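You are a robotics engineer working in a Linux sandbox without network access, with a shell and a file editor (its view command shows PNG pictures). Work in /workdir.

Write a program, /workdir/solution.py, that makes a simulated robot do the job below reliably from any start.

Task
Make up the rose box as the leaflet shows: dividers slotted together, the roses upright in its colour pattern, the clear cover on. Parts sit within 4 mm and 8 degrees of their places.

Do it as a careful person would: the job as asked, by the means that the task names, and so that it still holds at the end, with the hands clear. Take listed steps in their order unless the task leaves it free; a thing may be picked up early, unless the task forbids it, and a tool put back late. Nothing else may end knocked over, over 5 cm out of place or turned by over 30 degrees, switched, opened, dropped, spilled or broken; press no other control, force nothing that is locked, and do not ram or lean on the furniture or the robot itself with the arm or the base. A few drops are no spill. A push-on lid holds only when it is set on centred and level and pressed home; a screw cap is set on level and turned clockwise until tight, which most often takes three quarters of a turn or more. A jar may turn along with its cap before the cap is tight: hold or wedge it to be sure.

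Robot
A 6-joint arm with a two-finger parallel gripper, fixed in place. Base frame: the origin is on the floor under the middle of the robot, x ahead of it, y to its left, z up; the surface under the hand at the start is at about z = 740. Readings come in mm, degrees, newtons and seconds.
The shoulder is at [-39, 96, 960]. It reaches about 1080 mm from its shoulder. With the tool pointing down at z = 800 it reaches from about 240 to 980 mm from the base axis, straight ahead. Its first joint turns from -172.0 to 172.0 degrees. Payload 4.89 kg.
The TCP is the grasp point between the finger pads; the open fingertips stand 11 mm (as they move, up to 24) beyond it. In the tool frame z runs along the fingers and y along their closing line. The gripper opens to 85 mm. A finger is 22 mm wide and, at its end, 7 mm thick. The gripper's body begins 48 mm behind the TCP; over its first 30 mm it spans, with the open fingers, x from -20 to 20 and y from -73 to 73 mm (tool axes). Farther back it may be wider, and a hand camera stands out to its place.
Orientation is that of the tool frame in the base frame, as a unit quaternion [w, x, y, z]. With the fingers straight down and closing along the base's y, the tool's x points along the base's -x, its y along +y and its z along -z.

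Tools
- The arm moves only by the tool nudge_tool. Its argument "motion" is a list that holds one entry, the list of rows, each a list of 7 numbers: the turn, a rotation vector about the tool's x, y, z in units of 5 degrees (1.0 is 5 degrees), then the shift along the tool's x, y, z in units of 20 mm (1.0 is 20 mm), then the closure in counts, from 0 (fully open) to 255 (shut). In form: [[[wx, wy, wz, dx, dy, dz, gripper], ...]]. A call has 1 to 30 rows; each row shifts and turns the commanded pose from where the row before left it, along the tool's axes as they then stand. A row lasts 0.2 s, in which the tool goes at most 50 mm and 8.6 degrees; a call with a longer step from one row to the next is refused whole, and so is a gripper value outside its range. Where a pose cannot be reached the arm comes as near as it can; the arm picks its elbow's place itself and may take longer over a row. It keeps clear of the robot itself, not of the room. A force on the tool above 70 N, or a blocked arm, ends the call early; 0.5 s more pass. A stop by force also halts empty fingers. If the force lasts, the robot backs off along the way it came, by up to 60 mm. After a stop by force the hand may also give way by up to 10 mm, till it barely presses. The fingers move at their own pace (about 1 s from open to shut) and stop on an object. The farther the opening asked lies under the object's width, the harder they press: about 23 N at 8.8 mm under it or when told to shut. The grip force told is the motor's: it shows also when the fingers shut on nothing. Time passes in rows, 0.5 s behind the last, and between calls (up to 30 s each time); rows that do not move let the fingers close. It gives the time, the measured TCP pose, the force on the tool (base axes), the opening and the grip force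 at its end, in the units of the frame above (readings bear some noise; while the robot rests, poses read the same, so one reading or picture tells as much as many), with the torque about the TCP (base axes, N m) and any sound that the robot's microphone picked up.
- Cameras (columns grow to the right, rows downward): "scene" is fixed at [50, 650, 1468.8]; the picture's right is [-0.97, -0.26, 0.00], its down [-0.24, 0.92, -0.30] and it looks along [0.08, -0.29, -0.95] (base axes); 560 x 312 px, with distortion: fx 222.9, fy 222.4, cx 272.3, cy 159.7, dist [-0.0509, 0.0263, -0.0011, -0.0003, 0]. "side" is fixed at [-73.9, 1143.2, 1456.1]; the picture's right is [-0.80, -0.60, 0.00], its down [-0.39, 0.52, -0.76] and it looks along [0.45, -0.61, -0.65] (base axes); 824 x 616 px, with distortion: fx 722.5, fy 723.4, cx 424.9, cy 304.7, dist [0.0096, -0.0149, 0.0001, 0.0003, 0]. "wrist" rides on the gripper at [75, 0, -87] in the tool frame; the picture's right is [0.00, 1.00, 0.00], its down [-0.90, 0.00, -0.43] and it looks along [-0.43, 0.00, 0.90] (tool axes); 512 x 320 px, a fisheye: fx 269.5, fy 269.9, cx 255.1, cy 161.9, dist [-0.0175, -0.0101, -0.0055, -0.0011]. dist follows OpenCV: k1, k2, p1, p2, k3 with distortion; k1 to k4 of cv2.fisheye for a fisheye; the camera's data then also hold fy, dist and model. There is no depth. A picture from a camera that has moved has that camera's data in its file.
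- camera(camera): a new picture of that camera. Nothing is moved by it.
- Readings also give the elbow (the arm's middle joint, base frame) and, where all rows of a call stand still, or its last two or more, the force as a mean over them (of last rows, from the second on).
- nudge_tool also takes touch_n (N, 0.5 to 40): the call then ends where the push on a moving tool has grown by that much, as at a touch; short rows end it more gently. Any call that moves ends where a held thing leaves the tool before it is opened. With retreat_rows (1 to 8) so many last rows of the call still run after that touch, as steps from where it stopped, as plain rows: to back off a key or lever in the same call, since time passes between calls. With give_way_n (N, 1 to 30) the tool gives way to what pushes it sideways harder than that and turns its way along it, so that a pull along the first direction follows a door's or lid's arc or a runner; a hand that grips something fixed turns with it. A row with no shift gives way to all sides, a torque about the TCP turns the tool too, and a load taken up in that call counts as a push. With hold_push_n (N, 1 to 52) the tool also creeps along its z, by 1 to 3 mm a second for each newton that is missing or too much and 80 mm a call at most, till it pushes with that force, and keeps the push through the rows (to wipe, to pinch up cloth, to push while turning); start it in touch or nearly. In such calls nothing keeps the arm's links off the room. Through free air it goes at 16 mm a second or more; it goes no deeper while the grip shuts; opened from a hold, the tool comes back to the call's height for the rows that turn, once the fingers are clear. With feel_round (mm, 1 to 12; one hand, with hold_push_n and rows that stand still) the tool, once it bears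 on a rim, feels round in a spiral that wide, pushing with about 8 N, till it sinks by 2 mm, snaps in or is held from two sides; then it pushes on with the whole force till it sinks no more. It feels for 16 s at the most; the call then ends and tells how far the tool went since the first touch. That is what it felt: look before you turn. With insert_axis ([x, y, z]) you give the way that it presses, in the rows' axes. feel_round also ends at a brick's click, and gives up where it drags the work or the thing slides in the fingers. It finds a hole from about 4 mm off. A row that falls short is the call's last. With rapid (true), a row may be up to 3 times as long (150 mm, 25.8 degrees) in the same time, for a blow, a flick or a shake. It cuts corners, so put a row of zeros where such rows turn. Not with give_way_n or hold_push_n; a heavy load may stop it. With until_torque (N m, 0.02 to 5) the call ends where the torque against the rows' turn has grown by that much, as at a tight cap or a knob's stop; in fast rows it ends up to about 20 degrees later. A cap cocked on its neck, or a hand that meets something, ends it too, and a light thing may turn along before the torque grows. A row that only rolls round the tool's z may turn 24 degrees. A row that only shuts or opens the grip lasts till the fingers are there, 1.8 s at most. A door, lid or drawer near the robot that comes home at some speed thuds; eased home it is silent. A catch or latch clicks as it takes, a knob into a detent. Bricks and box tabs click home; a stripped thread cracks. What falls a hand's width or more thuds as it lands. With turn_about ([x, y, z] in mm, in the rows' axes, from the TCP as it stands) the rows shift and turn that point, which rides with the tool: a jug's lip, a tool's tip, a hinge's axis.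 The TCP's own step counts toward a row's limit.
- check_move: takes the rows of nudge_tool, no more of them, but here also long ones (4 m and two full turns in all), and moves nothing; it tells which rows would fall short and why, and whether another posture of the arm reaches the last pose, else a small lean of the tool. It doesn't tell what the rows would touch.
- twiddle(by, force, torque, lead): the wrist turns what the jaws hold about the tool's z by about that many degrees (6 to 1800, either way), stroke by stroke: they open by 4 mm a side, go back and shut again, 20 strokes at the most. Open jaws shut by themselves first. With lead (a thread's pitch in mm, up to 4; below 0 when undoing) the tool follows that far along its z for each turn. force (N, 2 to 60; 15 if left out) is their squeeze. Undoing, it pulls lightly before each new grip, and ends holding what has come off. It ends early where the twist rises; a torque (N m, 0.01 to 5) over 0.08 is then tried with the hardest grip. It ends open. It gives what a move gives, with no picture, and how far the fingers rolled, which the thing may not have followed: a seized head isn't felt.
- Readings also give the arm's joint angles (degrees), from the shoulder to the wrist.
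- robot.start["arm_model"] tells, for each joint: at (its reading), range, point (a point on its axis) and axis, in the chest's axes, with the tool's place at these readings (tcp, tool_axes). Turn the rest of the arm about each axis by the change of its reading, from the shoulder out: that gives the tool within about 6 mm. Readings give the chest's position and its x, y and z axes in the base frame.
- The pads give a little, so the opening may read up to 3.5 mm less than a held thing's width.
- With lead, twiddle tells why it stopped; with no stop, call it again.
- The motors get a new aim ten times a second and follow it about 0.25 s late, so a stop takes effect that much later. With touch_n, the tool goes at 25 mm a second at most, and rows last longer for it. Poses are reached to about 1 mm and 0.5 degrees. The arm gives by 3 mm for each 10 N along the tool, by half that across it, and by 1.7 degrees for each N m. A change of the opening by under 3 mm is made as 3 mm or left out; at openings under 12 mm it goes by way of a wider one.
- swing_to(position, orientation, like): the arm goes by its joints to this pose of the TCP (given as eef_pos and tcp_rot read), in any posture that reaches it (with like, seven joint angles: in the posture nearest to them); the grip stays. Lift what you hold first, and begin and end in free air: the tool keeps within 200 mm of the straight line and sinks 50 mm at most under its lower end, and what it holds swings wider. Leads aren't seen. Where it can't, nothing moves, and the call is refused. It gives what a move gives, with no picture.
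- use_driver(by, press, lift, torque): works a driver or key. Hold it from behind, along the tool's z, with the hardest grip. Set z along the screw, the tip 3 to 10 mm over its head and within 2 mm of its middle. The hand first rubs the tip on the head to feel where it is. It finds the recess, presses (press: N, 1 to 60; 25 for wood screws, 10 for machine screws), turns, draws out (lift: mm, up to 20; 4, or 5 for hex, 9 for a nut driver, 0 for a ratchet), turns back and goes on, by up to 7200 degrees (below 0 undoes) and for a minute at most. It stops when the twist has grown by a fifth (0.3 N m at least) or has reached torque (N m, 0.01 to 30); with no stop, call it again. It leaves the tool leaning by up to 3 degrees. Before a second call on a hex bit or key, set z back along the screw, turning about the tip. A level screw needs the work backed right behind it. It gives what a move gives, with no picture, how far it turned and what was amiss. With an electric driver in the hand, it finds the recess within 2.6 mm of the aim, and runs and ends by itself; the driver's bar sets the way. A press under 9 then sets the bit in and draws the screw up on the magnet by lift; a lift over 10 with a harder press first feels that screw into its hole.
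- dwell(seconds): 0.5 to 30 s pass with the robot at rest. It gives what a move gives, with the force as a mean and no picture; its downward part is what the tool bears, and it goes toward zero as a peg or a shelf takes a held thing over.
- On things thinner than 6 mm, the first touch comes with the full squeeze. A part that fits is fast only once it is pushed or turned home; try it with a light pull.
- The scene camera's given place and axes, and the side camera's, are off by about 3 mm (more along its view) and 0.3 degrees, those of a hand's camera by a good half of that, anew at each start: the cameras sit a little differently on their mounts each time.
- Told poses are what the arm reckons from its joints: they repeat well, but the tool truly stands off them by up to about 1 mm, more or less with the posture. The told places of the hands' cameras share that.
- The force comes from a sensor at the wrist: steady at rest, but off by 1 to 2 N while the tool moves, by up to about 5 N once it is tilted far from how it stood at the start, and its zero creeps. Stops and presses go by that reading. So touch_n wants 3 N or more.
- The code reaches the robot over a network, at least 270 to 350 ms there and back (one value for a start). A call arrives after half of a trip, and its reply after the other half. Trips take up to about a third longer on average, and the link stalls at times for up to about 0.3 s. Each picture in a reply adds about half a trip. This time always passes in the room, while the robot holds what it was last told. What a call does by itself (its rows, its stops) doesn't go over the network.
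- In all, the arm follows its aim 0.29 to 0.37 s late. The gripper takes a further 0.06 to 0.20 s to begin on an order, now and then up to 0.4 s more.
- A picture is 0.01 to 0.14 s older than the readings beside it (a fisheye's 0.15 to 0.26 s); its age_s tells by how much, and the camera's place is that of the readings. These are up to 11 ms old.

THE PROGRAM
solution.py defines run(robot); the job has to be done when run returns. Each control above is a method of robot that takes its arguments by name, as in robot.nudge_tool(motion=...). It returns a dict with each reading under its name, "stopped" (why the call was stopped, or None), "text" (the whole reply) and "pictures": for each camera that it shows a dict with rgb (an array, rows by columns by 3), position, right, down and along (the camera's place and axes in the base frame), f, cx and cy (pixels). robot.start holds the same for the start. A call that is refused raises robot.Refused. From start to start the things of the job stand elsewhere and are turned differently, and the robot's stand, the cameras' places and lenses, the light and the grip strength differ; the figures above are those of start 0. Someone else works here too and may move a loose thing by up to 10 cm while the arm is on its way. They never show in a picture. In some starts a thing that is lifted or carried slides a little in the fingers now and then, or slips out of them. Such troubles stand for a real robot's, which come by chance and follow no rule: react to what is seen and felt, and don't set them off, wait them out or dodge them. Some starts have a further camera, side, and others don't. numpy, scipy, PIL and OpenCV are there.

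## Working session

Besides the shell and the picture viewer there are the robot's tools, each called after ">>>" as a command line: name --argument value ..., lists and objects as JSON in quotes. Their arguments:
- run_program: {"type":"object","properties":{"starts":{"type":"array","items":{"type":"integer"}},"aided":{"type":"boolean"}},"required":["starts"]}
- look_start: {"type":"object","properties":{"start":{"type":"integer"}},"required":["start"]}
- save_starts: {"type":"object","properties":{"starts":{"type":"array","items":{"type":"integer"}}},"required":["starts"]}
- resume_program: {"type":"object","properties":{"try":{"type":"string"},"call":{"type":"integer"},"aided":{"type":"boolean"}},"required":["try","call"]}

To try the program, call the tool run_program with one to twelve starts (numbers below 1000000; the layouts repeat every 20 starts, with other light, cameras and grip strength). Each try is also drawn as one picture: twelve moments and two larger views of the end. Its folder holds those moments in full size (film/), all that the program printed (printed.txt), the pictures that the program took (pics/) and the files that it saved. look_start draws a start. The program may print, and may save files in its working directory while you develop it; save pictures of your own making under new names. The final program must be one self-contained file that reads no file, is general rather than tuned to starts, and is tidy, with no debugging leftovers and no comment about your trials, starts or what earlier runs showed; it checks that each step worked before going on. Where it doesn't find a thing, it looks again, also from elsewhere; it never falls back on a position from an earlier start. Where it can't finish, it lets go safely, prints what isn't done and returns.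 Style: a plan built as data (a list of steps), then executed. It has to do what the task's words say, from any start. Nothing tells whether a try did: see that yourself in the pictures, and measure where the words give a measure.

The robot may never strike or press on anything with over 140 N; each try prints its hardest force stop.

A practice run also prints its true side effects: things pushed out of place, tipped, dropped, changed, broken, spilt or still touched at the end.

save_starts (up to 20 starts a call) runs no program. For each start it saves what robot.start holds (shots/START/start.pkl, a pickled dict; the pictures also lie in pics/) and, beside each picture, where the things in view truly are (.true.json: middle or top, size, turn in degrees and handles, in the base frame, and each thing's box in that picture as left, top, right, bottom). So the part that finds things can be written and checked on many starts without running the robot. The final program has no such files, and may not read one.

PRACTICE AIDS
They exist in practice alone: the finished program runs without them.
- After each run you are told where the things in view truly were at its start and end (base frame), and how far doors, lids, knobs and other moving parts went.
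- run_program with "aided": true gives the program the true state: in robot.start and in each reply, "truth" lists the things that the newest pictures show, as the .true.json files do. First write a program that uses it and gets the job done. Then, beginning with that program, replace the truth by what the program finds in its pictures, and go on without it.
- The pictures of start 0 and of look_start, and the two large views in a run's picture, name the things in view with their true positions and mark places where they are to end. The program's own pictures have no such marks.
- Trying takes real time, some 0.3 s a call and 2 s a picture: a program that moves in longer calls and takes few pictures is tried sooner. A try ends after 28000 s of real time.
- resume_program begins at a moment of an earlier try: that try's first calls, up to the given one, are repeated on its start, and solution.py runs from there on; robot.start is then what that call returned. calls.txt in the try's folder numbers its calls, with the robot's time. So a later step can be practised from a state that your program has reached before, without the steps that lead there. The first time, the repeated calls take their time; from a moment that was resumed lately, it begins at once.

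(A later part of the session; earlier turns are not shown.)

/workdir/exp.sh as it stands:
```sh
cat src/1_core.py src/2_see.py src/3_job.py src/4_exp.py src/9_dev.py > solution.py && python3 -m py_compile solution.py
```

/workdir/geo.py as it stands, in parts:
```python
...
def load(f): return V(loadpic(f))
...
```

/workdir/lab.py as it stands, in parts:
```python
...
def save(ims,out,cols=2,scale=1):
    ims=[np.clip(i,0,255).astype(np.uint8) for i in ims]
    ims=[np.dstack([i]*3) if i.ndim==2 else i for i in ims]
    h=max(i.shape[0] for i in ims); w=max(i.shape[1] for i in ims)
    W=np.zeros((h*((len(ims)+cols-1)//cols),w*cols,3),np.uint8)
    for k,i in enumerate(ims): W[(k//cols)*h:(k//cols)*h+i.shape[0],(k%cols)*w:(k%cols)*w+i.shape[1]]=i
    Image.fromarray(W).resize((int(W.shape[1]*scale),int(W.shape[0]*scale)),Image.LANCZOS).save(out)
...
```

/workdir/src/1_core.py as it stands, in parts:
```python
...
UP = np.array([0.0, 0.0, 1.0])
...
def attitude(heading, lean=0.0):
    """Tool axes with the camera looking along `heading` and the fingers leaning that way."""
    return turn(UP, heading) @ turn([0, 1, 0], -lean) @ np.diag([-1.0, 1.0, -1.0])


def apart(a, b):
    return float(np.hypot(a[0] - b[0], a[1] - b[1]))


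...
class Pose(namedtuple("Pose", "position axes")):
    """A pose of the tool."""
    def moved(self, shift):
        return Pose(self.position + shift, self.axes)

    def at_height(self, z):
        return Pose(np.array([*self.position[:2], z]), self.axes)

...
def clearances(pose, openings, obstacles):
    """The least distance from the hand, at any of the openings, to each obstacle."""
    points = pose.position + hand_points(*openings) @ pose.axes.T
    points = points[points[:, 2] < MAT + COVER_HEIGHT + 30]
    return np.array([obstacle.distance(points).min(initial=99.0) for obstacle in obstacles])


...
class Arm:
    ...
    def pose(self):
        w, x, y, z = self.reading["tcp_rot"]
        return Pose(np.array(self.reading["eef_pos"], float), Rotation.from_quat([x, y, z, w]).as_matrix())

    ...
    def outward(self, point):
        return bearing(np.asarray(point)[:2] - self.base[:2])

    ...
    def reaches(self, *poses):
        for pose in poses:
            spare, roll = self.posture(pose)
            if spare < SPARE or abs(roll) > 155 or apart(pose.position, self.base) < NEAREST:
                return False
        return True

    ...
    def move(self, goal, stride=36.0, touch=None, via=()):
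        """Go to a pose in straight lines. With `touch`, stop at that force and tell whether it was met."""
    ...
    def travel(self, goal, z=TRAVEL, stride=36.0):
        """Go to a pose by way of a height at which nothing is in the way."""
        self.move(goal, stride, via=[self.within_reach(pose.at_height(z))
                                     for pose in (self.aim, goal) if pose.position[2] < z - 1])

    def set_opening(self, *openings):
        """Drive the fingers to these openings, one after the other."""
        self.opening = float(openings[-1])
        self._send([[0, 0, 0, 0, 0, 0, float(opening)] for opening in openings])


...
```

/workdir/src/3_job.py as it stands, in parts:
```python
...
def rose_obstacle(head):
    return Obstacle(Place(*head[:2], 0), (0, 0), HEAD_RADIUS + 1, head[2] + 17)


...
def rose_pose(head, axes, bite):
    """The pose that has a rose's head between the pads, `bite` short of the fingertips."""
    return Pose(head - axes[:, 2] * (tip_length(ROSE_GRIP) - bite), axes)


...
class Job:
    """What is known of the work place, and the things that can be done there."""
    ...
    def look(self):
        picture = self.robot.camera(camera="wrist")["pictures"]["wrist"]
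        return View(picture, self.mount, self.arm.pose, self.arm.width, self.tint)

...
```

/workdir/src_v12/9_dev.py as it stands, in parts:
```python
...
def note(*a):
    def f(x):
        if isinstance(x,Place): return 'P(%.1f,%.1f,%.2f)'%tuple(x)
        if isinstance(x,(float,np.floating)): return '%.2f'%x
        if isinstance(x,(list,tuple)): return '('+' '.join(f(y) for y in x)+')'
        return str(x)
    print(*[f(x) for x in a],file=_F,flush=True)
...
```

```bash
cd /workdir && cat > src/4_exp.py <<'E'
def run(robot):
    robot.start=dict(robot.start)
    import pickle
    s0=pickle.load(open('/workdir/shots/7/start.pkl','rb'))
    for k in ('arm_model','chest position'): robot.start.setdefault(k,s0[k])
    job=Job(robot); arm=job.arm; arm.opening=52
    R=[(274,460,60,(43,40)),(236,549,60,(42,39)),(386,803,90,(44,41,38)),(262,803,45,(44,41,38)),(262,617,45,(43,40,37)),(308,678,45,(43,40,37)),(386,617,90,(42,39,36))]
    for k,(x,y,h,steps) in enumerate(R):
        out=[str(steps[-1])]
        for rep,bite in enumerate((5,1)):
            p=rose_pose(np.array([x,y,789.]),attitude(h),bite)
            arm.travel(p.moved(38*UP),875 if rep==0 else 840); arm.move(p,5,4)
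            t=arm.reading['t']; arm.set_opening(*steps)
            out.append('| %.1f/%.1f(%.1f)%s'%(arm.width,arm.grip,arm.reading['t']-t,'!' if arm.reading['stopped'] else ''))
            try:
                arm.move(p.moved(45*UP),15)
                far=Pose(p.position+90*UP+np.array([150,-150,0]),attitude(h-40))
                arm.move(far,36,via=[p.moved(90*UP)]); out.append('%.1f/%.1f'%(arm.width,arm.grip))
                job.look()
                arm.move(p.moved(60*UP),36,via=[p.moved(90*UP)])
                arm.move(p,8,4); out.append('%.1f/%.1f dz%.1f'%(arm.width,arm.grip,arm.pose.position[2]-p.position[2]))
            except Setback as e:
                out.append(str(e)[:40]); break
            arm.set_opening(50); arm.move(arm.aim.moved(40*UP),14); arm.opening=52
        print(*out)
        arm.set_opening(52); arm.move(arm.aim.at_height(860),20)
E
sh exp.sh
```

```text
(no output)
```

>>> resume_program --try "013_start47" --call 128 --aided true

```text
start 47: the program ran to its end; ended at 479 s after 116 calls; force stops 0; side effects: none; picture: runs/016_start47/film.png
truly, at the start (base frame, mm): long divider middle [518.0, 710.0, 766.0], turned -90.0 degrees; long divider middle [544.0, 710.0, 766.0], turned -90.0 degrees; short divider middle [440.0, 710.0, 766.0], turned -90.0 degrees; short divider middle [466.0, 710.0, 766.0], turned -90.0 degrees; short divider middle [492.0, 710.0, 766.0], turned -90.0 degrees; red paper rose middle [274.0, 460.0, 777.0], turned -140.0 degrees; pink paper rose middle [386.0, 741.0, 777.0], turned -90.0 degrees; pink paper rose middle [236.0, 549.0, 777.0], turned -55.0 degrees; red paper rose middle [386.0, 617.0, 777.0], turned -90.0 degrees; pink paper rose middle [308.0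, 678.0, 777.0], turned 163.0 degrees; white paper rose middle [262.0, 741.0, 777.0], turned -90.0 degrees; white paper rose middle [386.0, 803.0, 777.0], turned -90.0 degrees; pink paper rose middle [262.0, 617.0, 777.0], turned -90.0 degrees; red paper rose middle [386.0, 679.0, 777.0], turned -90.0 degrees; pink paper rose middle [324.0, 741.0, 777.0], turned -90.0 degrees; pink paper rose middle [262.0, 803.0, 777.0], turned -90.0 degrees
truly, at the end (base frame, mm): long divider middle [453.0, 425.0, 771.0], turned -90.0 degrees; long divider middle [395.0, 425.0, 771.0], turned -90.0 degrees; short divider middle [424.0, 483.0, 771.0], turned 180.0 degrees; short divider middle [424.0, 367.0, 771.0], turned -180.0 degrees; short divider middle [424.0, 426.0, 771.0], turned 180.0 degrees; red paper rose middle [275.0, 460.0, 777.0], turned -136.0 degrees; pink paper rose middle [386.0, 741.0, 777.0], turned -90.0 degrees; pink paper rose middle [236.0, 549.0, 777.0], turned -55.0 degrees; red paper rose middle [386.0, 618.0, 777.0], turned -90.0 degrees; pink paper rose middle [308.0, 678.0, 777.0], turned 161.0 degrees; white paper rose middle [262.0, 741.0, 777.0], turned -90.0 degrees; white paper rose middle [385.0, 804.0, 777.0], turned -90.0 degrees; pink paper rose middle [262.0, 618.0, 777.0], turned -90.0 degrees; red paper rose middle [386.0, 679.0, 777.0], turned -90.0 degrees; pink paper rose middle [324.0, 741.0, 777.0], turned -90.0 degrees; pink paper rose middle [262.0, 803.0, 777.0], turned -90.0 degrees
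40 | 40.4/0.8(1.9) 40.4/1.0 40.4/0.3 dz0.2 | 37.2/17.4(1.6) stopped in row 1: the held thing left th
39 | 39.6/1.5(1.6) stopped in row 3: the held thing left th
38 | 45.6/1.5(2.4)! 38.0/0.0 38.4/1.1 dz8.7 | 38.4/0.5(2.3) 38.4/1.1 38.4/0.9 dz0.2
38 | 38.8/1.3(1.9) 38.8/1.2 38.8/1.1 dz0.5 | 38.4/1.1(1.9) 38.4/0.4 38.4/0.9 dz0.4
37 | 37.6/1.3(1.8) 37.6/1.2 37.6/0.7 dz0.0 | 37.6/1.0(2.3) 37.6/1.4 37.6/1.2 dz0.5
37 | 38.0/1.8(2.2) stopped in row 3: the held thing left th
36 | 36.0/1.3(1.8) 36.0/1.0 36.0/1.5 dz0.0 | 36.0/1.9(1.9) 36.0/1.1 36.0/1.8 dz0.0
```

```bash
cd /workdir && grep -v picture runs/016_start47/dev.txt | sed -n 1,48p | cut -c1-150; for r in 013_start21; do grep -A4 "^  grip" runs/$r/dev.txt | grep -v "^--" | awk 'NR%5==1 || NR%5==4' | cut -c1-120; done
```

```text
   #1 t 239.50 [274.5, 460.7, 845.6] F [0.2, 0.6, 0.0] M [-0.09, 0.01, 0.02] w 52.00 0.10   
   #2 t 242.10 [274.4, 460.5, 807.0] F [0.3, 0.9, 0.5] M [-0.14, 0.05, 0.05] w 52.00 0.00 {'touch_n': 4}  
   #3 t 244.00 [274.4, 460.5, 807.2] F [0.2, 0.8, 0.9] M [-0.11, 0.03, 0.04] w 40.40 0.80   
   #4 t 245.80 [273.7, 459.8, 852.3] F [0.4, 0.8, 0.0] M [-0.11, 0.04, 0.0] w 40.40 0.70   
   #5 t 248.80 [423.7, 309.2, 898.3] F [0.0, 0.5, 0.4] M [-0.1, -0.01, 0.02] w 40.40 1.00   
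   #7 t 251.90 [274.1, 460.7, 868.0] F [-0.2, 0.4, -0.3] M [-0.08, -0.04, 0.02] w 40.40 1.20   
   #8 t 255.40 [274.3, 460.8, 807.8] F [0.1, 0.9, 0.5] M [-0.13, -0.01, 0.01] w 40.40 0.30 {'touch_n': 4}  
   #9 t 256.80 [274.3, 460.8, 807.8] F [0.1, 0.9, 0.6] M [-0.12, -0.01, 0.01] w 50.40 0.00   
   #10 t 258.40 [274.1, 460.8, 847.9] F [-0.1, 0.5, 0.1] M [-0.08, -0.03, 0.0] w 50.40 0.10   
   #11 t 260.40 [274.7, 459.6, 849.5] F [0.7, 0.6, 0.4] M [-0.12, 0.07, 0.0] w 53.20 0.20   
   #12 t 263.00 [274.3, 459.9, 811.4] F [0.5, 0.6, 0.7] M [-0.1, 0.07, 0.02] w 53.20 0.10 {'touch_n': 4}  
   #13 t 264.60 [274.6, 460.0, 811.9] F [1.1, 0.7, 2.0] M [-0.15, 0.15, 0.03] w 37.20 17.40   
   #14 t 265.70 [274.3, 460.0, 820.5] F [0.8, 0.4, 0.3] M [-0.07, 0.11, 0.0] w 41.20 1.30  stopped in row 1: the held thing left the tool; the command
   #15 t 267.30 [274.4, 460.0, 820.7] F [0.5, 0.7, 0.1] M [-0.1, 0.07, 0.0] w 51.60 0.00   
   #16 t 268.80 [274.2, 459.8, 859.9] F [-0.3, 0.4, -0.2] M [-0.06, -0.06, 0.0] w 51.60 0.00   
   #17 t 271.30 [236.2, 549.3, 845.8] F [0.3, 0.6, 0.6] M [-0.09, 0.02, 0.02] w 51.60 0.10   
   #18 t 273.90 [236.3, 549.4, 807.2] F [0.3, 1.2, 0.7] M [-0.19, 0.02, 0.03] w 51.60 0.10 {'touch_n': 4}  
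   #19 t 275.50 [236.3, 549.3, 807.6] F [0.3, 1.0, 1.6] M [-0.17, 0.02, 0.02] w 39.60 1.50   
   #20 t 276.80 [235.9, 548.7, 832.5] F [0.5, 1.0, 0.1] M [-0.17, 0.06, 0.01] w 39.20 0.00  stopped in row 3: the held thing left the tool; the comman
   #21 t 278.50 [236.1, 548.7, 832.6] F [0.5, 1.1, 0.3] M [-0.19, 0.06, 0.01] w 52.00 0.10   
   #22 t 279.90 [236.2, 548.7, 860.1] F [0.3, 0.2, -0.1] M [-0.04, 0.03, 0.0] w 52.00 0.10   
   #23 t 283.50 [385.7, 803.2, 845.7] F [0.3, 0.9, 0.4] M [-0.14, 0.04, 0.02] w 52.00 0.00   
   #24 t 286.10 [385.6, 803.2, 807.3] F [0.3, 0.7, 0.7] M [-0.12, 0.03, 0.02] w 52.00 0.00 {'touch_n': 4}  
   #25 t 288.50 [385.5, 803.1, 807.5] F [0.1, 0.4, 0.8] M [-0.07, 0.0, 0.02] w 45.60 1.50  stopped in row 3: the held thing left the tool; the command
   #26 t 291.00 [385.7, 803.3, 853.2] F [0.7, 0.8, 0.3] M [-0.14, 0.08, 0.0] w 38.00 0.00   
   #27 t 293.90 [536.4, 653.0, 897.3] F [0.2, 0.3, 0.4] M [-0.07, 0.02, 0.0] w 38.00 0.00   
   #29 t 297.10 [385.6, 803.2, 867.8] F [0.5, 0.6, 0.2] M [-0.1, 0.05, 0.04] w 38.00 0.00   
   #30 t 300.40 [385.5, 803.6, 816.3] F [0.1, 1.0, 0.6] M [-0.15, -0.01, 0.03] w 38.40 1.10 {'touch_n': 4} stopped in row 8: the force on the tool cha
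   #31 t 301.80 [385.7, 803.4, 816.9] F [0.2, 0.9, 0.2] M [-0.14, 0.01, 0.02] w 50.00 0.00   
   #32 t 303.40 [385.7, 803.6, 857.1] F [0.1, 0.6, 0.5] M [-0.11, 0.0, -0.01] w 50.00 0.10   
   #33 t 305.30 [386.4, 802.7, 849.7] F [0.3, 0.9, 0.7] M [-0.16, 0.05, 0.03] w 53.20 0.00   
   #34 t 307.90 [386.6, 802.5, 811.1] F [0.0, 0.7, 0.9] M [-0.1, -0.02, 0.02] w 53.20 0.00 {'touch_n': 4}  
   #35 t 310.20 [386.5, 802.5, 811.5] F [0.0, 1.0, 1.4] M [-0.12, -0.02, 0.02] w 38.40 0.50   
   #36 t 312.00 [386.0, 802.9, 857.0] F [-0.3, 0.9, 0.3] M [-0.13, -0.03, -0.03] w 38.40 0.20   
   #37 t 315.00 [536.6, 653.7, 901.2] F [-0.2, 1.1, 0.6] M [-0.18, -0.05, 0.01] w 38.40 1.10   
   #39 t 318.30 [385.9, 803.2, 872.0] F [0.1, 0.9, 0.2] M [-0.14, -0.01, 0.02] w 38.40 0.70   
   #40 t 321.70 [385.9, 803.2, 811.8] F [0.2, 0.9, 0.3] M [-0.16, 0.02, 0.04] w 38.40 0.90 {'touch_n': 4}  
   #41 t 323.40 [385.9, 803.2, 811.8] F [0.1, 1.0, 0.2] M [-0.18, 0.0, 0.04] w 50.00 0.20   
   #42 t 325.00 [385.7, 803.4, 852.4] F [0.5, 1.0, 0.3] M [-0.15, 0.07, 0.0] w 50.00 0.20   
   #43 t 326.90 [385.7, 803.5, 852.2] F [0.4, 1.1, 0.4] M [-0.16, 0.06, 0.0] w 53.20 0.10   
   #44 t 328.10 [386.1, 803.3, 860.2] F [0.1, 0.7, 0.4] M [-0.12, 0.01, 0.0] w 53.20 0.00   
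   #45 t 331.10 [262.0, 802.7, 845.1] F [0.4, 0.7, 0.7] M [-0.09, 0.04, 0.03] w 53.20 0.00   
   #46 t 333.90 [261.8, 802.8, 807.7] F [0.1, 0.9, 0.9] M [-0.15, 0.0, 0.02] w 53.20 0.00 {'touch_n': 4}  
   #47 t 335.80 [261.8, 802.8, 808.0] F [0.2, 0.8, 1.5] M [-0.11, 0.01, 0.03] w 38.80 1.30   
   #48 t 337.40 [262.3, 802.7, 852.8] F [-0.1, 1.2, 0.5] M [-0.18, -0.02, 0.02] w 38.80 0.50   
   #49 t 340.50 [412.3, 653.1, 898.0] F [-0.3, 1.0, 0.6] M [-0.16, -0.03, 0.03] w 38.80 1.20   
   #51 t 343.70 [261.8, 803.1, 868.1] F [-0.1, 0.5, 0.5] M [-0.07, -0.04, 0.04] w 38.80 1.00   
   #52 t 347.10 [261.7, 803.1, 808.1] F [0.7, 0.8, 1.1] M [-0.11, 0.1, 0.03] w 38.80 1.10 {'touch_n': 4}  
  grip 0 5 -0.33 -0.33
   #139 t 239.40 [509.5, 214.7, 808.4] F [1.0, 0.2, 1.6] M [0.03, 0.07, 0.01] w 33.10 3.50   
  grip 0 5 -0.33 -15.33
   #156 t 270.80 [553.2, 346.1, 808.5] F [1.1, 0.6, 2.2] M [-0.07, 0.1, -0.01] w 33.10 3.70   
  grip 0 5 14.66 44.66
   #173 t 302.50 [614.7, 196.7, 807.2] F [0.6, 0.7, -0.2] M [-0.08, 0.09, 0.0] w 36.30 10.40  stopped in row 1: the held
  grip 0 5 -0.26 44.74
   #190 t 331.50 [596.6, 126.8, 807.4] F [1.3, 0.6, -0.6] M [-0.08, 0.2, -0.01] w 41.70 0.00  stopped in row 1: the held
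  grip 0 5 -0.25 -45.25
   #208 t 362.00 [596.8, 301.2, 807.0] F [1.1, 0.9, -0.1] M [-0.1, 0.15, 0.02] w 35.50 10.20  stopped in row 1: the held
  grip 0 5 -0.24 -45.24
   #233 t 402.00 [596.6, 299.9, 807.6] F [0.9, 0.1, 0.7] M [-0.02, 0.11, 0.02] w 30.40 2.90   
  grip 0 5 -15.27 -45.27
   #258 t 445.10 [716.2, 202.3, 808.0] F [1.3, 0.5, -1.3] M [-0.05, 0.21, 0.01] w 32.40 1.80  stopped in row 1: the held
  grip 0 5 -0.35 -45.35
   #275 t 481.10 [553.0, 258.4, 807.4] F [1.3, 0.2, -0.2] M [-0.02, 0.19, 0.0] w 35.50 7.20  stopped in row 1: the held 
  grip 0 5 -0.25 -45.25
   #300 t 521.90 [552.4, 259.0, 808.3] F [1.4, 0.1, 0.5] M [0.0, 0.19, 0.01] w 32.80 2.50   
  grip 0 5 -0.23 -45.23
   #333 t 587.20 [552.2, 259.4, 807.3] F [0.9, 0.3, -0.3] M [-0.03, 0.13, 0.01] w 32.80 1.00  stopped in row 1: the held
  grip 0 5 29.78 44.78
   #362 t 639.40 [508.7, 301.2, 807.9] F [1.3, 0.3, -0.3] M [-0.04, 0.19, 0.01] w 33.10 1.20  stopped in row 1: the held
  grip 0 5 29.78 44.78
   #379 t 670.70 [448.7, 255.3, 807.7] F [0.0, 0.6, 1.9] M [-0.05, 0.05, 0.02] w 33.50 3.10   
  grip 0 1 14.66 89.66
   #396 t 700.60 [789.0, -22.7, 811.7] F [1.1, -0.3, 1.8] M [-0.01, 0.15, -0.02] w 33.50 3.70   
  grip 0 1 14.73 -0.27
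   #413 t 730.10 [666.4, 84.2, 812.1] F [1.1, 0.0, -0.4] M [0.02, 0.18, 0.02] w 32.00 0.10   
  grip 0 1 14.74 -45.26
   #437 t 770.00 [646.1, 152.2, 812.8] F [0.3, 0.4, 2.7] M [-0.04, 0.12, 0.01] w 31.60 4.30   
  grip 0 1 29.67 89.67
   #454 t 801.40 [640.9, 257.9, 812.1] F [2.2, 1.2, 1.8] M [-0.12, 0.21, 0.01] w 33.10 2.50   
  grip 0 1 14.86 -45.14
   #471 t 831.20 [552.7, 171.2, 812.1] F [1.0, -0.7, 2.2] M [0.06, 0.14, 0.03] w 33.50 3.80   
```

```bash
cd /workdir && cat > src/4_exp.py <<'E'
def run(robot):
    job=Job(robot); arm=job.arm; arm.opening=52
    T=[t for t in robot.start['truth'] if 'rose' in t['name']]
    heads=[np.array([*t['centre'][:2],t['centre'][2]+12.]) for t in T]
    ok=[(t,h) for t,h in zip(T,heads) if t['tilt']<5 and abs(t['centre'][2]-777)<2 and 330<apart(h,arm.base)<860]
    ok.sort(key=lambda e:-min(apart(e[1],o) for o in heads if o is not e[1]))
    X=[32,35,37,29,39,35,37,32]
    k=0
    for t,h in ok:
        obs=[rose_obstacle(o) for o in heads if o is not h]
        ps=[rose_pose(h,attitude(arm.outward(h)+by),5) for by in range(-90,91,15)]
        ps=[p for p in ps if arm.reaches(p) and clearances(p,(41.,52.),obs).min()>3]
        if not ps: continue
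        p=ps[len(ps)//2]; x=X[k]; k+=1
        out=[]
        try:
            arm.travel(p.moved(38*UP),890)
            if arm.move(p,5,4): arm.move(p.moved(45*UP)); k-=1; continue
            for rep in range(7):
                t0=arm.reading['t']; arm.set_opening(x)
                s='%.1f/%.1f%s'%(arm.width,arm.grip,'!' if arm.reading['stopped'] else '')
                arm.set_opening(x)
                s+='>%.1f/%.1f%s'%(arm.width,arm.grip,'!' if arm.reading['stopped'] else '')
                out.append(s)
                arm.set_opening(52); arm.aim=arm.pose
                arm.move(p,5)
        except Setback as e:
            out.append(str(e)[:40])
        note('RES',t['name'][0],x,'h%d y%d'%(p.heading,t['yaw']),*out)
        arm.set_opening(52); arm.move(arm.aim.at_height(860),20)
        if k==6: break
E
sh exp.sh
```

```text
(no output)
```

>>> run_program --starts '[21,47,30,22,23,24]' --aided true

```text
start 21: the program ran to its end; ended at 285 s after 192 calls; force stops 0; side effects: roses pink broken; picture: runs/017_start21/film.png
truly, at the start (base frame, mm): long divider middle [713.0, 373.0, 766.0], turned -45.0 degrees; long divider middle [731.0, 392.0, 766.0], turned -45.0 degrees; short divider middle [658.0, 318.0, 766.0], turned -45.0 degrees; short divider middle [676.0, 337.0, 766.0], turned -45.0 degrees; short divider middle [694.0, 355.0, 766.0], turned -45.0 degrees; red paper rose middle [554.0, 170.0, 777.0], turned -45.0 degrees; pink paper rose middle [598.0, 302.0, 777.0], turned -45.0 degrees; pink paper rose middle [510.0, 302.0, 777.0], turned -45.0 degrees; red paper rose middle [790.0, -23.0, 777.0], turned 130.0 degrees; pink paper rose middle [615.0, 197.0, 777.0], turned -46.0 degrees; white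 paper rose middle [510.0, 214.0, 777.0], turned -45.0 degrees; white paper rose middle [554.0, 346.0, 777.0], turned -45.0 degrees; pink paper rose middle [598.0, 127.0, 777.0], turned -45.0 degrees; red paper rose middle [641.0, 258.0, 777.0], turned -45.0 degrees; pink paper rose middle [554.0, 258.0, 777.0], turned -45.0 degrees; pink paper rose middle [450.0, 255.0, 777.0], turned 145.0 degrees
truly, at the end (base frame, mm): long divider middle [713.0, 373.0, 766.0], turned -45.0 degrees; long divider middle [731.0, 392.0, 766.0], turned -45.0 degrees; short divider middle [658.0, 318.0, 766.0], turned -45.0 degrees; short divider middle [676.0, 337.0, 766.0], turned -45.0 degrees; short divider middle [694.0, 355.0, 766.0], turned -45.0 degrees; red paper rose middle [554.0, 170.0, 777.0], turned -45.0 degrees; pink paper rose middle [597.0, 302.0, 777.0], turned -45.0 degrees; pink paper rose middle [510.0, 302.0, 777.0], turned -41.0 degrees; red paper rose middle [790.0, -23.0, 777.0], turned 134.0 degrees; pink paper rose middle [615.0, 198.0, 777.0], turned -51.0 degrees; white paper rose middle [510.0, 214.0, 777.0], turned -49.0 degrees; white paper rose middle [554.0, 346.0, 777.0], turned -40.0 degrees; pink paper rose middle [597.0, 127.0, 777.0], turned -45.0 degrees; red paper rose middle [641.0, 258.0, 777.0], turned -45.0 degrees; pink paper rose middle [554.0, 258.0, 777.0], turned -45.0 degrees; pink paper rose middle [450.0, 255.0, 777.0], turned 139.0 degrees

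start 47: the program ran to its end; ended at 298 s after 192 calls; force stops 0; side effects: none; picture: runs/017_start47/film.png
truly, at the start (base frame, mm): long divider middle [518.0, 710.0, 766.0], turned -90.0 degrees; long divider middle [544.0, 710.0, 766.0], turned -90.0 degrees; short divider middle [440.0, 710.0, 766.0], turned -90.0 degrees; short divider middle [466.0, 710.0, 766.0], turned -90.0 degrees; short divider middle [492.0, 710.0, 766.0], turned -90.0 degrees; red paper rose middle [274.0, 460.0, 777.0], turned -140.0 degrees; pink paper rose middle [386.0, 741.0, 777.0], turned -90.0 degrees; pink paper rose middle [236.0, 549.0, 777.0], turned -55.0 degrees; red paper rose middle [386.0, 617.0, 777.0], turned -90.0 degrees; pink paper rose middle [308.0, 678.0, 777.0], turned 163.0 degrees; white paper rose middle [262.0, 741.0, 777.0], turned -90.0 degrees; white paper rose middle [386.0, 803.0, 777.0], turned -90.0 degrees; pink paper rose middle [262.0, 617.0, 777.0], turned -90.0 degrees; red paper rose middle [386.0, 679.0, 777.0], turned -90.0 degrees; pink paper rose middle [324.0, 741.0, 777.0], turned -90.0 degrees; pink paper rose middle [262.0, 803.0, 777.0], turned -90.0 degrees
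truly, at the end (base frame, mm): long divider middle [518.0, 710.0, 766.0], turned -90.0 degrees; long divider middle [544.0, 710.0, 766.0], turned -90.0 degrees; short divider middle [440.0, 710.0, 766.0], turned -90.0 degrees; short divider middle [466.0, 710.0, 766.0], turned -90.0 degrees; short divider middle [492.0, 710.0, 766.0], turned -90.0 degrees; red paper rose middle [274.0, 460.0, 777.0], turned -134.0 degrees; pink paper rose middle [386.0, 741.0, 777.0], turned -95.0 degrees; pink paper rose middle [236.0, 549.0, 777.0], turned -59.0 degrees; red paper rose middle [386.0, 617.0, 777.0], turned -92.0 degrees; pink paper rose middle [307.0, 679.0, 777.0], turned 168.0 degrees; white paper rose middle [262.0, 741.0, 777.0], turned -90.0 degrees; white paper rose middle [386.0, 803.0, 777.0], turned -90.0 degrees; pink paper rose middle [262.0, 617.0, 777.0], turned -93.0 degrees; red paper rose middle [386.0, 679.0, 777.0], turned -90.0 degrees; pink paper rose middle [324.0, 741.0, 777.0], turned -90.0 degrees; pink paper rose middle [262.0, 803.0, 777.0], turned -90.0 degrees

start 30: the program ran to its end; ended at 284 s after 192 calls; force stops 0; side effects: none; picture: runs/017_start30/film.png
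truly, at the start (base frame, mm): long divider middle [642.0, 303.0, 766.0], turned -45.0 degrees; long divider middle [660.0, 321.0, 766.0], turned -45.0 degrees; short divider middle [587.0, 247.0, 766.0], turned -45.0 degrees; short divider middle [605.0, 266.0, 766.0], turned -45.0 degrees; short divider middle [624.0, 284.0, 766.0], turned -45.0 degrees; red paper rose middle [477.0, 368.0, 760.0], turned -132.0 degrees; pink paper rose middle [527.0, 231.0, 777.0], turned -45.0 degrees; pink paper rose middle [499.0, 49.0, 777.0], turned 28.0 degrees; red paper rose middle [614.0, 144.0, 777.0], turned -45.0 degrees; pink paper rose middle [527.0, 144.0, 777.0], turned -45.0 degrees; white paper rose middle [439.0, 144.0, 777.0], turned -45.0 degrees; white paper rose middle [483.0, 275.0, 777.0], turned -45.0 degrees; pink paper rose middle [730.0, -165.0, 777.0], turned -105.0 degrees; red paper rose middle [680.0, -112.0, 777.0], turned 141.0 degrees; pink paper rose middle [571.0, 95.0, 777.0], turned -167.0 degrees; pink paper rose middle [395.0, 187.0, 777.0], turned -45.0 degrees
truly, at the end (base frame, mm): long divider middle [642.0, 303.0, 766.0], turned -45.0 degrees; long divider middle [660.0, 321.0, 766.0], turned -45.0 degrees; short divider middle [587.0, 247.0, 766.0], turned -45.0 degrees; short divider middle [605.0, 266.0, 766.0], turned -45.0 degrees; short divider middle [624.0, 284.0, 766.0], turned -45.0 degrees; red paper rose middle [477.0, 368.0, 760.0], turned -132.0 degrees; pink paper rose middle [527.0, 231.0, 777.0], turned -45.0 degrees; pink paper rose middle [498.0, 50.0, 777.0], turned 21.0 degrees; red paper rose middle [614.0, 144.0, 777.0], turned -45.0 degrees; pink paper rose middle [527.0, 144.0, 777.0], turned -47.0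 degrees; white paper rose middle [439.0, 144.0, 777.0], turned -45.0 degrees; white paper rose middle [483.0, 275.0, 777.0], turned -45.0 degrees; pink paper rose middle [730.0, -165.0, 777.0], turned -107.0 degrees; red paper rose middle [680.0, -112.0, 777.0], turned 141.0 degrees; pink paper rose middle [574.0, 35.0, 777.0], turned 174.0 degrees; pink paper rose middle [395.0, 187.0, 777.0], turned -45.0 degrees

start 22: the program ran to its end; ended at 302 s after 192 calls; force stops 0; side effects: none; picture: runs/017_start22/film.png
truly, at the start (base frame, mm): long divider middle [568.0, 710.0, 766.0], turned -90.0 degrees; long divider middle [594.0, 710.0, 766.0], turned -90.0 degrees; short divider middle [490.0, 710.0, 766.0], turned -90.0 degrees; short divider middle [516.0, 710.0, 766.0], turned -90.0 degrees; short divider middle [542.0, 710.0, 766.0], turned -90.0 degrees; red paper rose middle [302.0, 527.0, 777.0], turned 176.0 degrees; pink paper rose middle [436.0, 741.0, 777.0], turned -90.0 degrees; pink paper rose middle [374.0, 803.0, 777.0], turned -90.0 degrees; red paper rose middle [304.0, 325.0, 777.0], turned -29.0 degrees; pink paper rose middle [374.0, 679.0, 777.0], turned -90.0 degrees; white paper rose middle [312.0, 741.0, 777.0], turned -90.0 degrees; white paper rose middle [436.0, 803.0, 777.0], turned -90.0 degrees; pink paper rose middle [282.0, 434.0, 777.0], turned -143.0 degrees; red paper rose middle [436.0, 679.0, 777.0], turned -90.0 degrees; pink paper rose middle [374.0, 741.0, 777.0], turned -90.0 degrees; pink paper rose middle [312.0, 803.0, 777.0], turned -90.0 degrees
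truly, at the end (base frame, mm): long divider middle [568.0, 710.0, 766.0], turned -90.0 degrees; long divider middle [594.0, 710.0, 766.0], turned -90.0 degrees; short divider middle [490.0, 710.0, 766.0], turned -90.0 degrees; short divider middle [516.0, 710.0, 766.0], turned -90.0 degrees; short divider middle [542.0, 710.0, 766.0], turned -90.0 degrees; red paper rose middle [301.0, 527.0, 777.0], turned 171.0 degrees; pink paper rose middle [436.0, 742.0, 777.0], turned -95.0 degrees; pink paper rose middle [374.0, 803.0, 777.0], turned -90.0 degrees; red paper rose middle [304.0, 325.0, 777.0], turned -22.0 degrees; pink paper rose middle [374.0, 679.0, 777.0], turned -93.0 degrees; white paper rose middle [312.0, 742.0, 777.0], turned -94.0 degrees; white paper rose middle [436.0, 803.0, 777.0], turned -90.0 degrees; pink paper rose middle [283.0, 434.0, 777.0], turned -141.0 degrees; red paper rose middle [436.0, 679.0, 777.0], turned -90.0 degrees; pink paper rose middle [374.0, 741.0, 777.0], turned -90.0 degrees; pink paper rose middle [312.0, 803.0, 777.0], turned -90.0 degrees

start 23: the program ran to its end; ended at 303 s after 192 calls; force stops 0; side effects: roses red broken; roses red broken; roses white broken; roses pink broken; picture: runs/017_start23/film.png
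truly, at the start (base frame, mm): long divider middle [518.0, 710.0, 766.0], turned -90.0 degrees; long divider middle [544.0, 710.0, 766.0], turned -90.0 degrees; short divider middle [440.0, 710.0, 766.0], turned -90.0 degrees; short divider middle [466.0, 710.0, 766.0], turned -90.0 degrees; short divider middle [492.0, 710.0, 766.0], turned -90.0 degrees; red paper rose middle [262.0, 679.0, 777.0], turned -90.0 degrees; pink paper rose middle [386.0, 741.0, 777.0], turned -90.0 degrees; pink paper rose middle [326.0, 828.0, 777.0], turned 9.0 degrees; red paper rose middle [386.0, 617.0, 777.0], turned -90.0 degrees; pink paper rose middle [324.0, 679.0, 777.0], turned -90.0 degrees; white paper rose middle [262.0, 741.0, 777.0], turned -90.0 degrees; white paper rose middle [386.0, 803.0, 777.0], turned -90.0 degrees; pink paper rose middle [253.0, 518.0, 777.0], turned 40.0 degrees; red paper rose middle [386.0, 679.0, 777.0], turned -90.0 degrees; pink paper rose middle [324.0, 741.0, 777.0], turned -90.0 degrees; pink paper rose middle [262.0, 803.0, 777.0], turned -90.0 degrees
truly, at the end (base frame, mm): long divider middle [518.0, 710.0, 766.0], turned -90.0 degrees; long divider middle [544.0, 710.0, 766.0], turned -90.0 degrees; short divider middle [440.0, 710.0, 766.0], turned -90.0 degrees; short divider middle [466.0, 710.0, 766.0], turned -90.0 degrees; short divider middle [492.0, 710.0, 766.0], turned -90.0 degrees; red paper rose middle [263.0, 680.0, 777.0], turned -91.0 degrees; pink paper rose middle [386.0, 741.0, 777.0], turned -92.0 degrees; pink paper rose middle [326.0, 828.0, 777.0], turned 9.0 degrees; red paper rose middle [386.0, 617.0, 777.0], turned -91.0 degrees; pink paper rose middle [324.0, 678.0, 777.0], turned -96.0 degrees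; white paper rose middle [262.0, 742.0, 777.0], turned -90.0 degrees; white paper rose middle [386.0, 803.0, 777.0], turned -90.0 degrees; pink paper rose middle [253.0, 518.0, 777.0], turned 41.0 degrees; red paper rose middle [386.0, 679.0, 777.0], turned -90.0 degrees; pink paper rose middle [324.0, 741.0, 777.0], turned -90.0 degrees; pink paper rose middle [262.0, 803.0, 777.0], turned -90.0 degrees

start 24: the program ran to its end; ended at 305 s after 192 calls; force stops 0; side effects: roses pink broken; roses red broken; picture: runs/017_start24/film.png
truly, at the start (base frame, mm): long divider middle [518.0, 710.0, 766.0], turned -90.0 degrees; long divider middle [544.0, 710.0, 766.0], turned -90.0 degrees; short divider middle [440.0, 710.0, 766.0], turned -90.0 degrees; short divider middle [466.0, 710.0, 766.0], turned -90.0 degrees; short divider middle [492.0, 710.0, 766.0], turned -90.0 degrees; red paper rose middle [262.0, 679.0, 777.0], turned -90.0 degrees; pink paper rose middle [386.0, 741.0, 777.0], turned -90.0 degrees; pink paper rose middle [324.0, 803.0, 777.0], turned -90.0 degrees; red paper rose middle [254.0, 432.0, 777.0], turned 100.0 degrees; pink paper rose middle [324.0, 679.0, 777.0], turned -90.0 degrees; white paper rose middle [262.0, 741.0, 777.0], turned -90.0 degrees; white paper rose middle [386.0, 803.0, 777.0], turned -90.0 degrees; pink paper rose middle [262.0, 617.0, 777.0], turned -90.0 degrees; red paper rose middle [386.0, 679.0, 777.0], turned -90.0 degrees; pink paper rose middle [324.0, 741.0, 777.0], turned -90.0 degrees; pink paper rose middle [262.0, 803.0, 777.0], turned -90.0 degrees
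truly, at the end (base frame, mm): long divider middle [518.0, 710.0, 766.0], turned -90.0 degrees; long divider middle [544.0, 710.0, 766.0], turned -90.0 degrees; short divider middle [440.0, 710.0, 766.0], turned -90.0 degrees; short divider middle [466.0, 710.0, 766.0], turned -90.0 degrees; short divider middle [492.0, 710.0, 766.0], turned -90.0 degrees; red paper rose middle [262.0, 680.0, 777.0], turned -92.0 degrees; pink paper rose middle [385.0, 742.0, 777.0], turned -93.0 degrees; pink paper rose middle [324.0, 804.0, 777.0], turned -93.0 degrees; red paper rose middle [254.0, 432.0, 777.0], turned 111.0 degrees; pink paper rose middle [324.0, 679.0, 777.0], turned -96.0 degrees; white paper rose middle [261.0, 742.0, 777.0], turned -90.0 degrees; white paper rose middle [386.0, 803.0, 777.0], turned -90.0 degrees; pink paper rose middle [262.0, 617.0, 777.0], turned -90.0 degrees; red paper rose middle [386.0, 679.0, 777.0], turned -90.0 degrees; pink paper rose middle [324.0, 741.0, 777.0], turned -90.0 degrees; pink paper rose middle [262.0, 803.0, 777.0], turned -90.0 degrees
```

```bash
cd /workdir && for r in runs/017_*; do echo $r; grep RES $r/dev.txt | cut -c5-; done
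```

```text
runs/017_start21
r 32 h-1 y130 34.3/13.1>32.8/3.0 32.8/3.2>32.8/3.0 32.8/3.8>32.8/2.8 32.8/3.1>32.8/3.3 32.8/3.2>32.8/2.6 32.8/3.2>32.8/2.3 32.8/3.5>32.8/2.6
p 35 h33 y145 35.9/1.7!>35.5/0.7 33.1/2.7>32.8/2.6 35.1/1.2>35.1/1.1 33.1/2.1>33.1/2.0 35.5/0.9>35.5/0.8 35.9/1.2!>35.5/1.4 35.1/1.7>35.1/1.3!
p 37 h19 y-46 37.4/1.5>37.4/1.0 37.1/1.7!>37.1/1.0 37.4/1.4>37.4/0.8 37.8/1.2!>37.8/1.0 37.1/0.6>37.1/0.4 37.4/1.4>37.4/0.2 35.9/0.9>35.9/1.0
p 29 h33 y-45 30.4/4.7>30.4/4.8 30.4/4.3>30.4/4.6 35.5/8.3!>30.0/3.2 30.0/3.0>30.0/3.2 30.0/3.4>30.0/3.4 30.0/3.7>30.0/3.4 30.0/3.4>30.0/3.1
w 39 h25 y-45 39.4/0.8>39.4/1.9 39.8/1.0>39.8/1.2 38.2/0.7>38.2/1.2 37.8/1.5>37.8/1.2 39.4/1.1>39.4/0.5 38.2/1.1>38.2/1.1 39.8/0.3!>39.8/0.6
w 35 h35 y-45 33.9/3.4>33.9/2.7 35.1/1.4>35.1/1.8 32.8/3.9>32.8/2.7 35.1/2.2!>35.1/1.1 35.5/1.4>35.5/0.9 36.3/1.7!>35.9/1.3 35.1/1.4>35.1/0.9
runs/017_start22
r 32 h53 y-29 33.6/2.9>33.6/3.0 34.0/3.6>34.0/3.6 33.2/3.8>33.2/3.3 33.2/2.9>33.2/2.7 33.2/3.4>33.2/2.7 33.2/3.3>33.2/3.6 33.6/2.9>33.6/2.3
r 35 h65 y176 36.0/2.3>36.0/2.2 35.6/2.4>35.6/2.0 36.0/1.3>36.0/1.4 35.6/2.0>35.6/1.5 36.0/1.7>36.0/1.9 35.6/1.4>35.6/1.8 36.0/1.4>36.0/2.1
p 37 h62 y-143 37.6/1.9>37.6/2.0 38.0/1.1>38.0/1.3 37.6/2.3>37.2/1.9 38.0/1.5>38.0/1.2 37.6/1.4>37.6/1.9 38.0/1.0>38.0/0.6 37.6/2.2>37.6/1.2
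p 29 h63 y-90 31.6/5.1>31.6/5.1 31.6/5.9>31.6/5.5 31.6/6.0>31.6/5.3 31.6/5.9>31.6/5.9 31.6/5.5>31.6/5.0 31.2/5.6>31.6/4.9 31.2/6.0>31.2/5.0
p 39 h65 y-90 39.2/1.5>39.2/0.6 39.6/1.1>39.6/1.4 48.8/0.1!>39.6/0.1! 39.6/1.1>39.2/1.2 39.6/0.9>39.6/1.5 39.6/1.3!>39.6/0.7 39.6/0.6>39.6/0.5!
w 35 h71 y-90 36.4/1.8>36.0/1.4 35.6/2.2>35.6/2.0 36.0/1.5>36.0/1.2 36.0/2.3>35.6/1.9 35.6/1.8!>35.6/2.2 36.0/1.3>37.2/2.1! 35.6/2.1>35.6/1.5
runs/017_start23
p 32 h69 y40 31.9/4.3>31.9/3.9 32.9/2.7>32.9/3.4 34.1/11.0!>31.6/1.8 32.9/1.6!>32.5/0.7 31.6/1.0>31.6/1.4 30.7/1.7>30.7/1.5 31.9/0.6>31.9/1.2
r 35 h73 y-90 35.3/1.6>35.6/1.9 42.8/0.4!>34.4/1.9 36.0/1.7!>35.6/1.6 34.7/1.0>35.3/0.9 35.3/0.8>35.3/0.9 36.3/0.1!>34.1/0.8 35.3/0.9>35.3/0.9
p 37 h66 y-90 38.1/0.5!>37.5/0.5 36.9/0.5>36.9/0.2 37.2/0.7>37.2/0.8 37.2/0.4>37.2/0.4 38.4/0.1!>36.0/0.8 37.2/0.9>37.2/0.5 37.2/0.7>37.2/0.9
r 29 h62 y-90 35.3/18.4!>33.5/11.3! 29.4/2.3>29.4/2.4 29.1/2.1>29.1/2.5 29.4/1.9>29.4/1.9 29.1/2.7>29.1/2.9 29.4/2.0>29.4/2.8 29.1/3.0>29.1/2.0
p 39 h68 y-90 39.1/0.4>39.1/0.6 39.7/1.4>39.1/1.1 38.4/0.9>38.4/0.8 38.8/0.4>38.8/1.1 39.1/0.9>39.1/0.7 39.1/0.7>39.1/0.8 37.5/1.0>40.9/0.9!
w 35 h74 y-90 35.6/1.4!>35.3/1.2 38.8/1.1!>35.3/1.1 35.6/1.7>35.6/1.1 34.4/1.1>34.4/1.4 35.6/1.1!>35.6/0.8 34.1/0.8>34.1/1.1 35.6/0.8>35.3/1.2
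runs/017_start24
r 32 h65 y100 41.9/0.0!>32.7/3.0 32.7/3.4>32.7/3.1 32.7/3.0>32.7/2.8 32.7/3.0>32.7/2.7 33.3/3.8>32.7/3.4 32.7/3.2>32.7/1.8 41.6/0.3>32.3/1.4
r 35 h73 y-90 35.3/1.8!>35.3/1.2 35.6/1.3>35.6/0.8 34.6/2.3!>34.6/1.8 35.6/1.9>35.3/1.6 35.6/1.3>35.6/1.3 34.6/2.0>34.6/1.5 35.3/1.1>35.6/1.7
p 37 h66 y-90 37.3/1.0>37.3/0.7 37.6/1.3>37.6/1.1 37.3/1.6>37.3/0.9 37.6/1.4>37.6/0.7 37.3/1.2!>37.3/0.6 37.6/1.1>37.6/0.7 36.3/1.1>36.3/1.5
p 29 h71 y-90 30.0/4.5>30.0/4.1 30.0/3.2>30.0/4.0 30.4/4.1>30.4/4.0 30.4/3.7>30.4/4.0 30.4/3.6>30.4/3.4 38.3/0.1>28.4/0.2 29.7/2.8>29.7/2.2
p 39 h68 y-90 33.3/11.0>39.6/0.8! 38.9/0.7>38.9/1.1 39.3/0.7>39.3/1.4 39.6/1.3>39.6/1.2 38.0/1.3>38.0/1.2 39.6/1.0>39.3/1.0 40.3/0.1!>39.3/0.8
w 35 h74 y-90 35.6/1.6>35.6/1.3 35.3/1.1>35.3/1.4 35.6/2.0>35.6/1.3 34.6/5.2!>35.3/0.8 35.6/1.9>35.6/1.6 36.0/2.1!>36.0/1.1 35.3/0.7>35.3/1.1
runs/017_start30
p 32 h6 y28 34.1/3.9>34.1/3.7 33.3/4.3>33.3/3.4 33.5/4.5>33.5/3.0 33.5/3.7>33.5/3.1 34.1/3.7>34.1/3.4 33.3/3.3>33.3/3.5 33.5/4.1>33.5/3.5
p 35 h-13 y-105 36.4/2.2>36.4/2.8 36.4/2.6>36.4/1.7 35.9/2.5>35.9/2.2 35.9/2.7>35.9/2.2 35.9/2.5>35.9/2.2 35.9/2.5>35.9/2.3 35.9/2.7>35.9/2.7
r 37 h-10 y141 38.0/2.0>38.5/2.7! 37.7/1.8>37.7/1.1 38.0/2.1>37.7/1.6 38.0/1.8>38.0/1.8 37.7/2.3>37.7/1.6 37.7/7.6>40.8/7.8! 37.7/1.7>37.7/1.6
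p 29 h17 y-45 31.7/6.1>31.7/6.5 32.0/7.1>32.0/6.2 31.7/5.9>31.7/6.2 32.0/5.9>32.0/5.9 32.5/6.9>32.0/6.2 32.0/5.8>32.0/5.7 32.0/5.8>32.0/5.8
r 39 h14 y-45 39.5/1.1>39.5/1.4 39.5/1.0>39.5/1.0 39.5/0.7>39.5/0.5 40.0/1.4>40.8/4.3! 39.5/1.7>39.3/1.0 39.5/1.1>39.5/1.0 39.5/0.9>39.5/1.1
p 35 h10 y-167 35.1/0.1>35.1/0.2 35.1/0.1>35.1/0.0 35.1/0.0>35.1/0.0 35.1/0.1>35.1/0.0 35.1/0.0>35.1/0.1 35.1/0.0>35.1/0.2 35.1/0.1>35.1/0.1
runs/017_start47
r 32 h65 y-140 33.6/3.2>33.6/2.5 33.6/3.1>33.6/3.1 33.6/3.4>33.6/3.0 33.6/3.4>33.2/2.1 33.2/3.4>33.2/3.3 33.2/3.3>33.2/2.4 33.2/2.7>33.2/2.8
p 35 h72 y-55 35.6/2.0>35.6/1.5 37.2/5.0!>36.0/1.4 35.6/2.7>35.6/1.5 36.0/1.7>36.0/1.4 35.6/2.0>35.6/1.2 36.4/2.7>36.0/1.2 35.6/1.8>35.6/1.9
p 37 h71 y-90 37.2/1.2!>37.2/0.9 37.6/1.2>37.6/1.6 30.8/9.0>37.6/1.1! 37.2/1.0>37.2/1.1 37.6/1.5>37.6/0.7 37.2/1.3>37.2/1.5 37.2/1.4>37.6/1.2
p 29 h69 y163 31.2/4.1>31.2/3.2 30.4/4.4>30.4/4.1 30.8/3.6>30.8/3.4 30.8/3.6>31.2/3.4 30.4/3.5>30.4/3.7 30.8/3.9>30.8/3.5 30.8/3.9>30.8/3.9
p 39 h66 y-90 39.2/0.6>39.2/0.8 39.6/0.3>39.6/0.8 48.8/0.1!>39.6/0.0 49.2/0.1!>39.2/0.4 39.2/1.1>39.2/0.7 39.6/0.8>39.6/0.8 42.4/1.3!>39.6/1.5!
r 35 h62 y-90 36.0/2.3>36.0/1.2 35.6/2.4>35.6/1.8 36.4/1.3>38.4/9.0! 35.6/1.6>35.6/0.9 36.0/1.8>36.0/1.4 35.6/1.1>35.2/1.2 36.0/1.6>36.0/1.8
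```

```bash
cd /workdir && ls runs/016_start47/pics | head; python3 - <<'E'
from PIL import Image
import glob
fs=sorted(glob.glob('runs/016_start47/pics/*wrist.png'))
g=sorted(glob.glob('runs/013_start47/pics/*wrist.png'))
print(len(fs),len(g))
sel=[fs[-8],fs[-5],fs[-1]]
import re
n=0;idx=[]
lines=open('runs/013_start47/dev.txt').read().split('\n')
k=0
for i,l in enumerate(lines):
    if 'picture wrist' in l:
        k+=1
        if 'w 32.' in lines[i-1] or 'w 33.' in lines[i-1]: idx.append(k)
print(idx)
sel+=[g[idx[0]],g[idx[3]],g[idx[9]]]
W=Image.new('RGB',(3*400,2*360))
for i,f in enumerate(sel):
    W.paste(Image.open(f).crop((156,140,356,320)).resize((400,360),Image.LANCZOS),((i%3)*400,(i//3)*360))
W.save('v/held.png')
E
```

```text
165_wrist.json
165_wrist.png
190_wrist.json
190_wrist.png
201_wrist.json
201_wrist.png
215_wrist.json
215_wrist.png
226_wrist.json
226_wrist.png
9 96
[33, 37, 41, 45, 49, 53, 57, 61, 65, 69, 73, 77]
```

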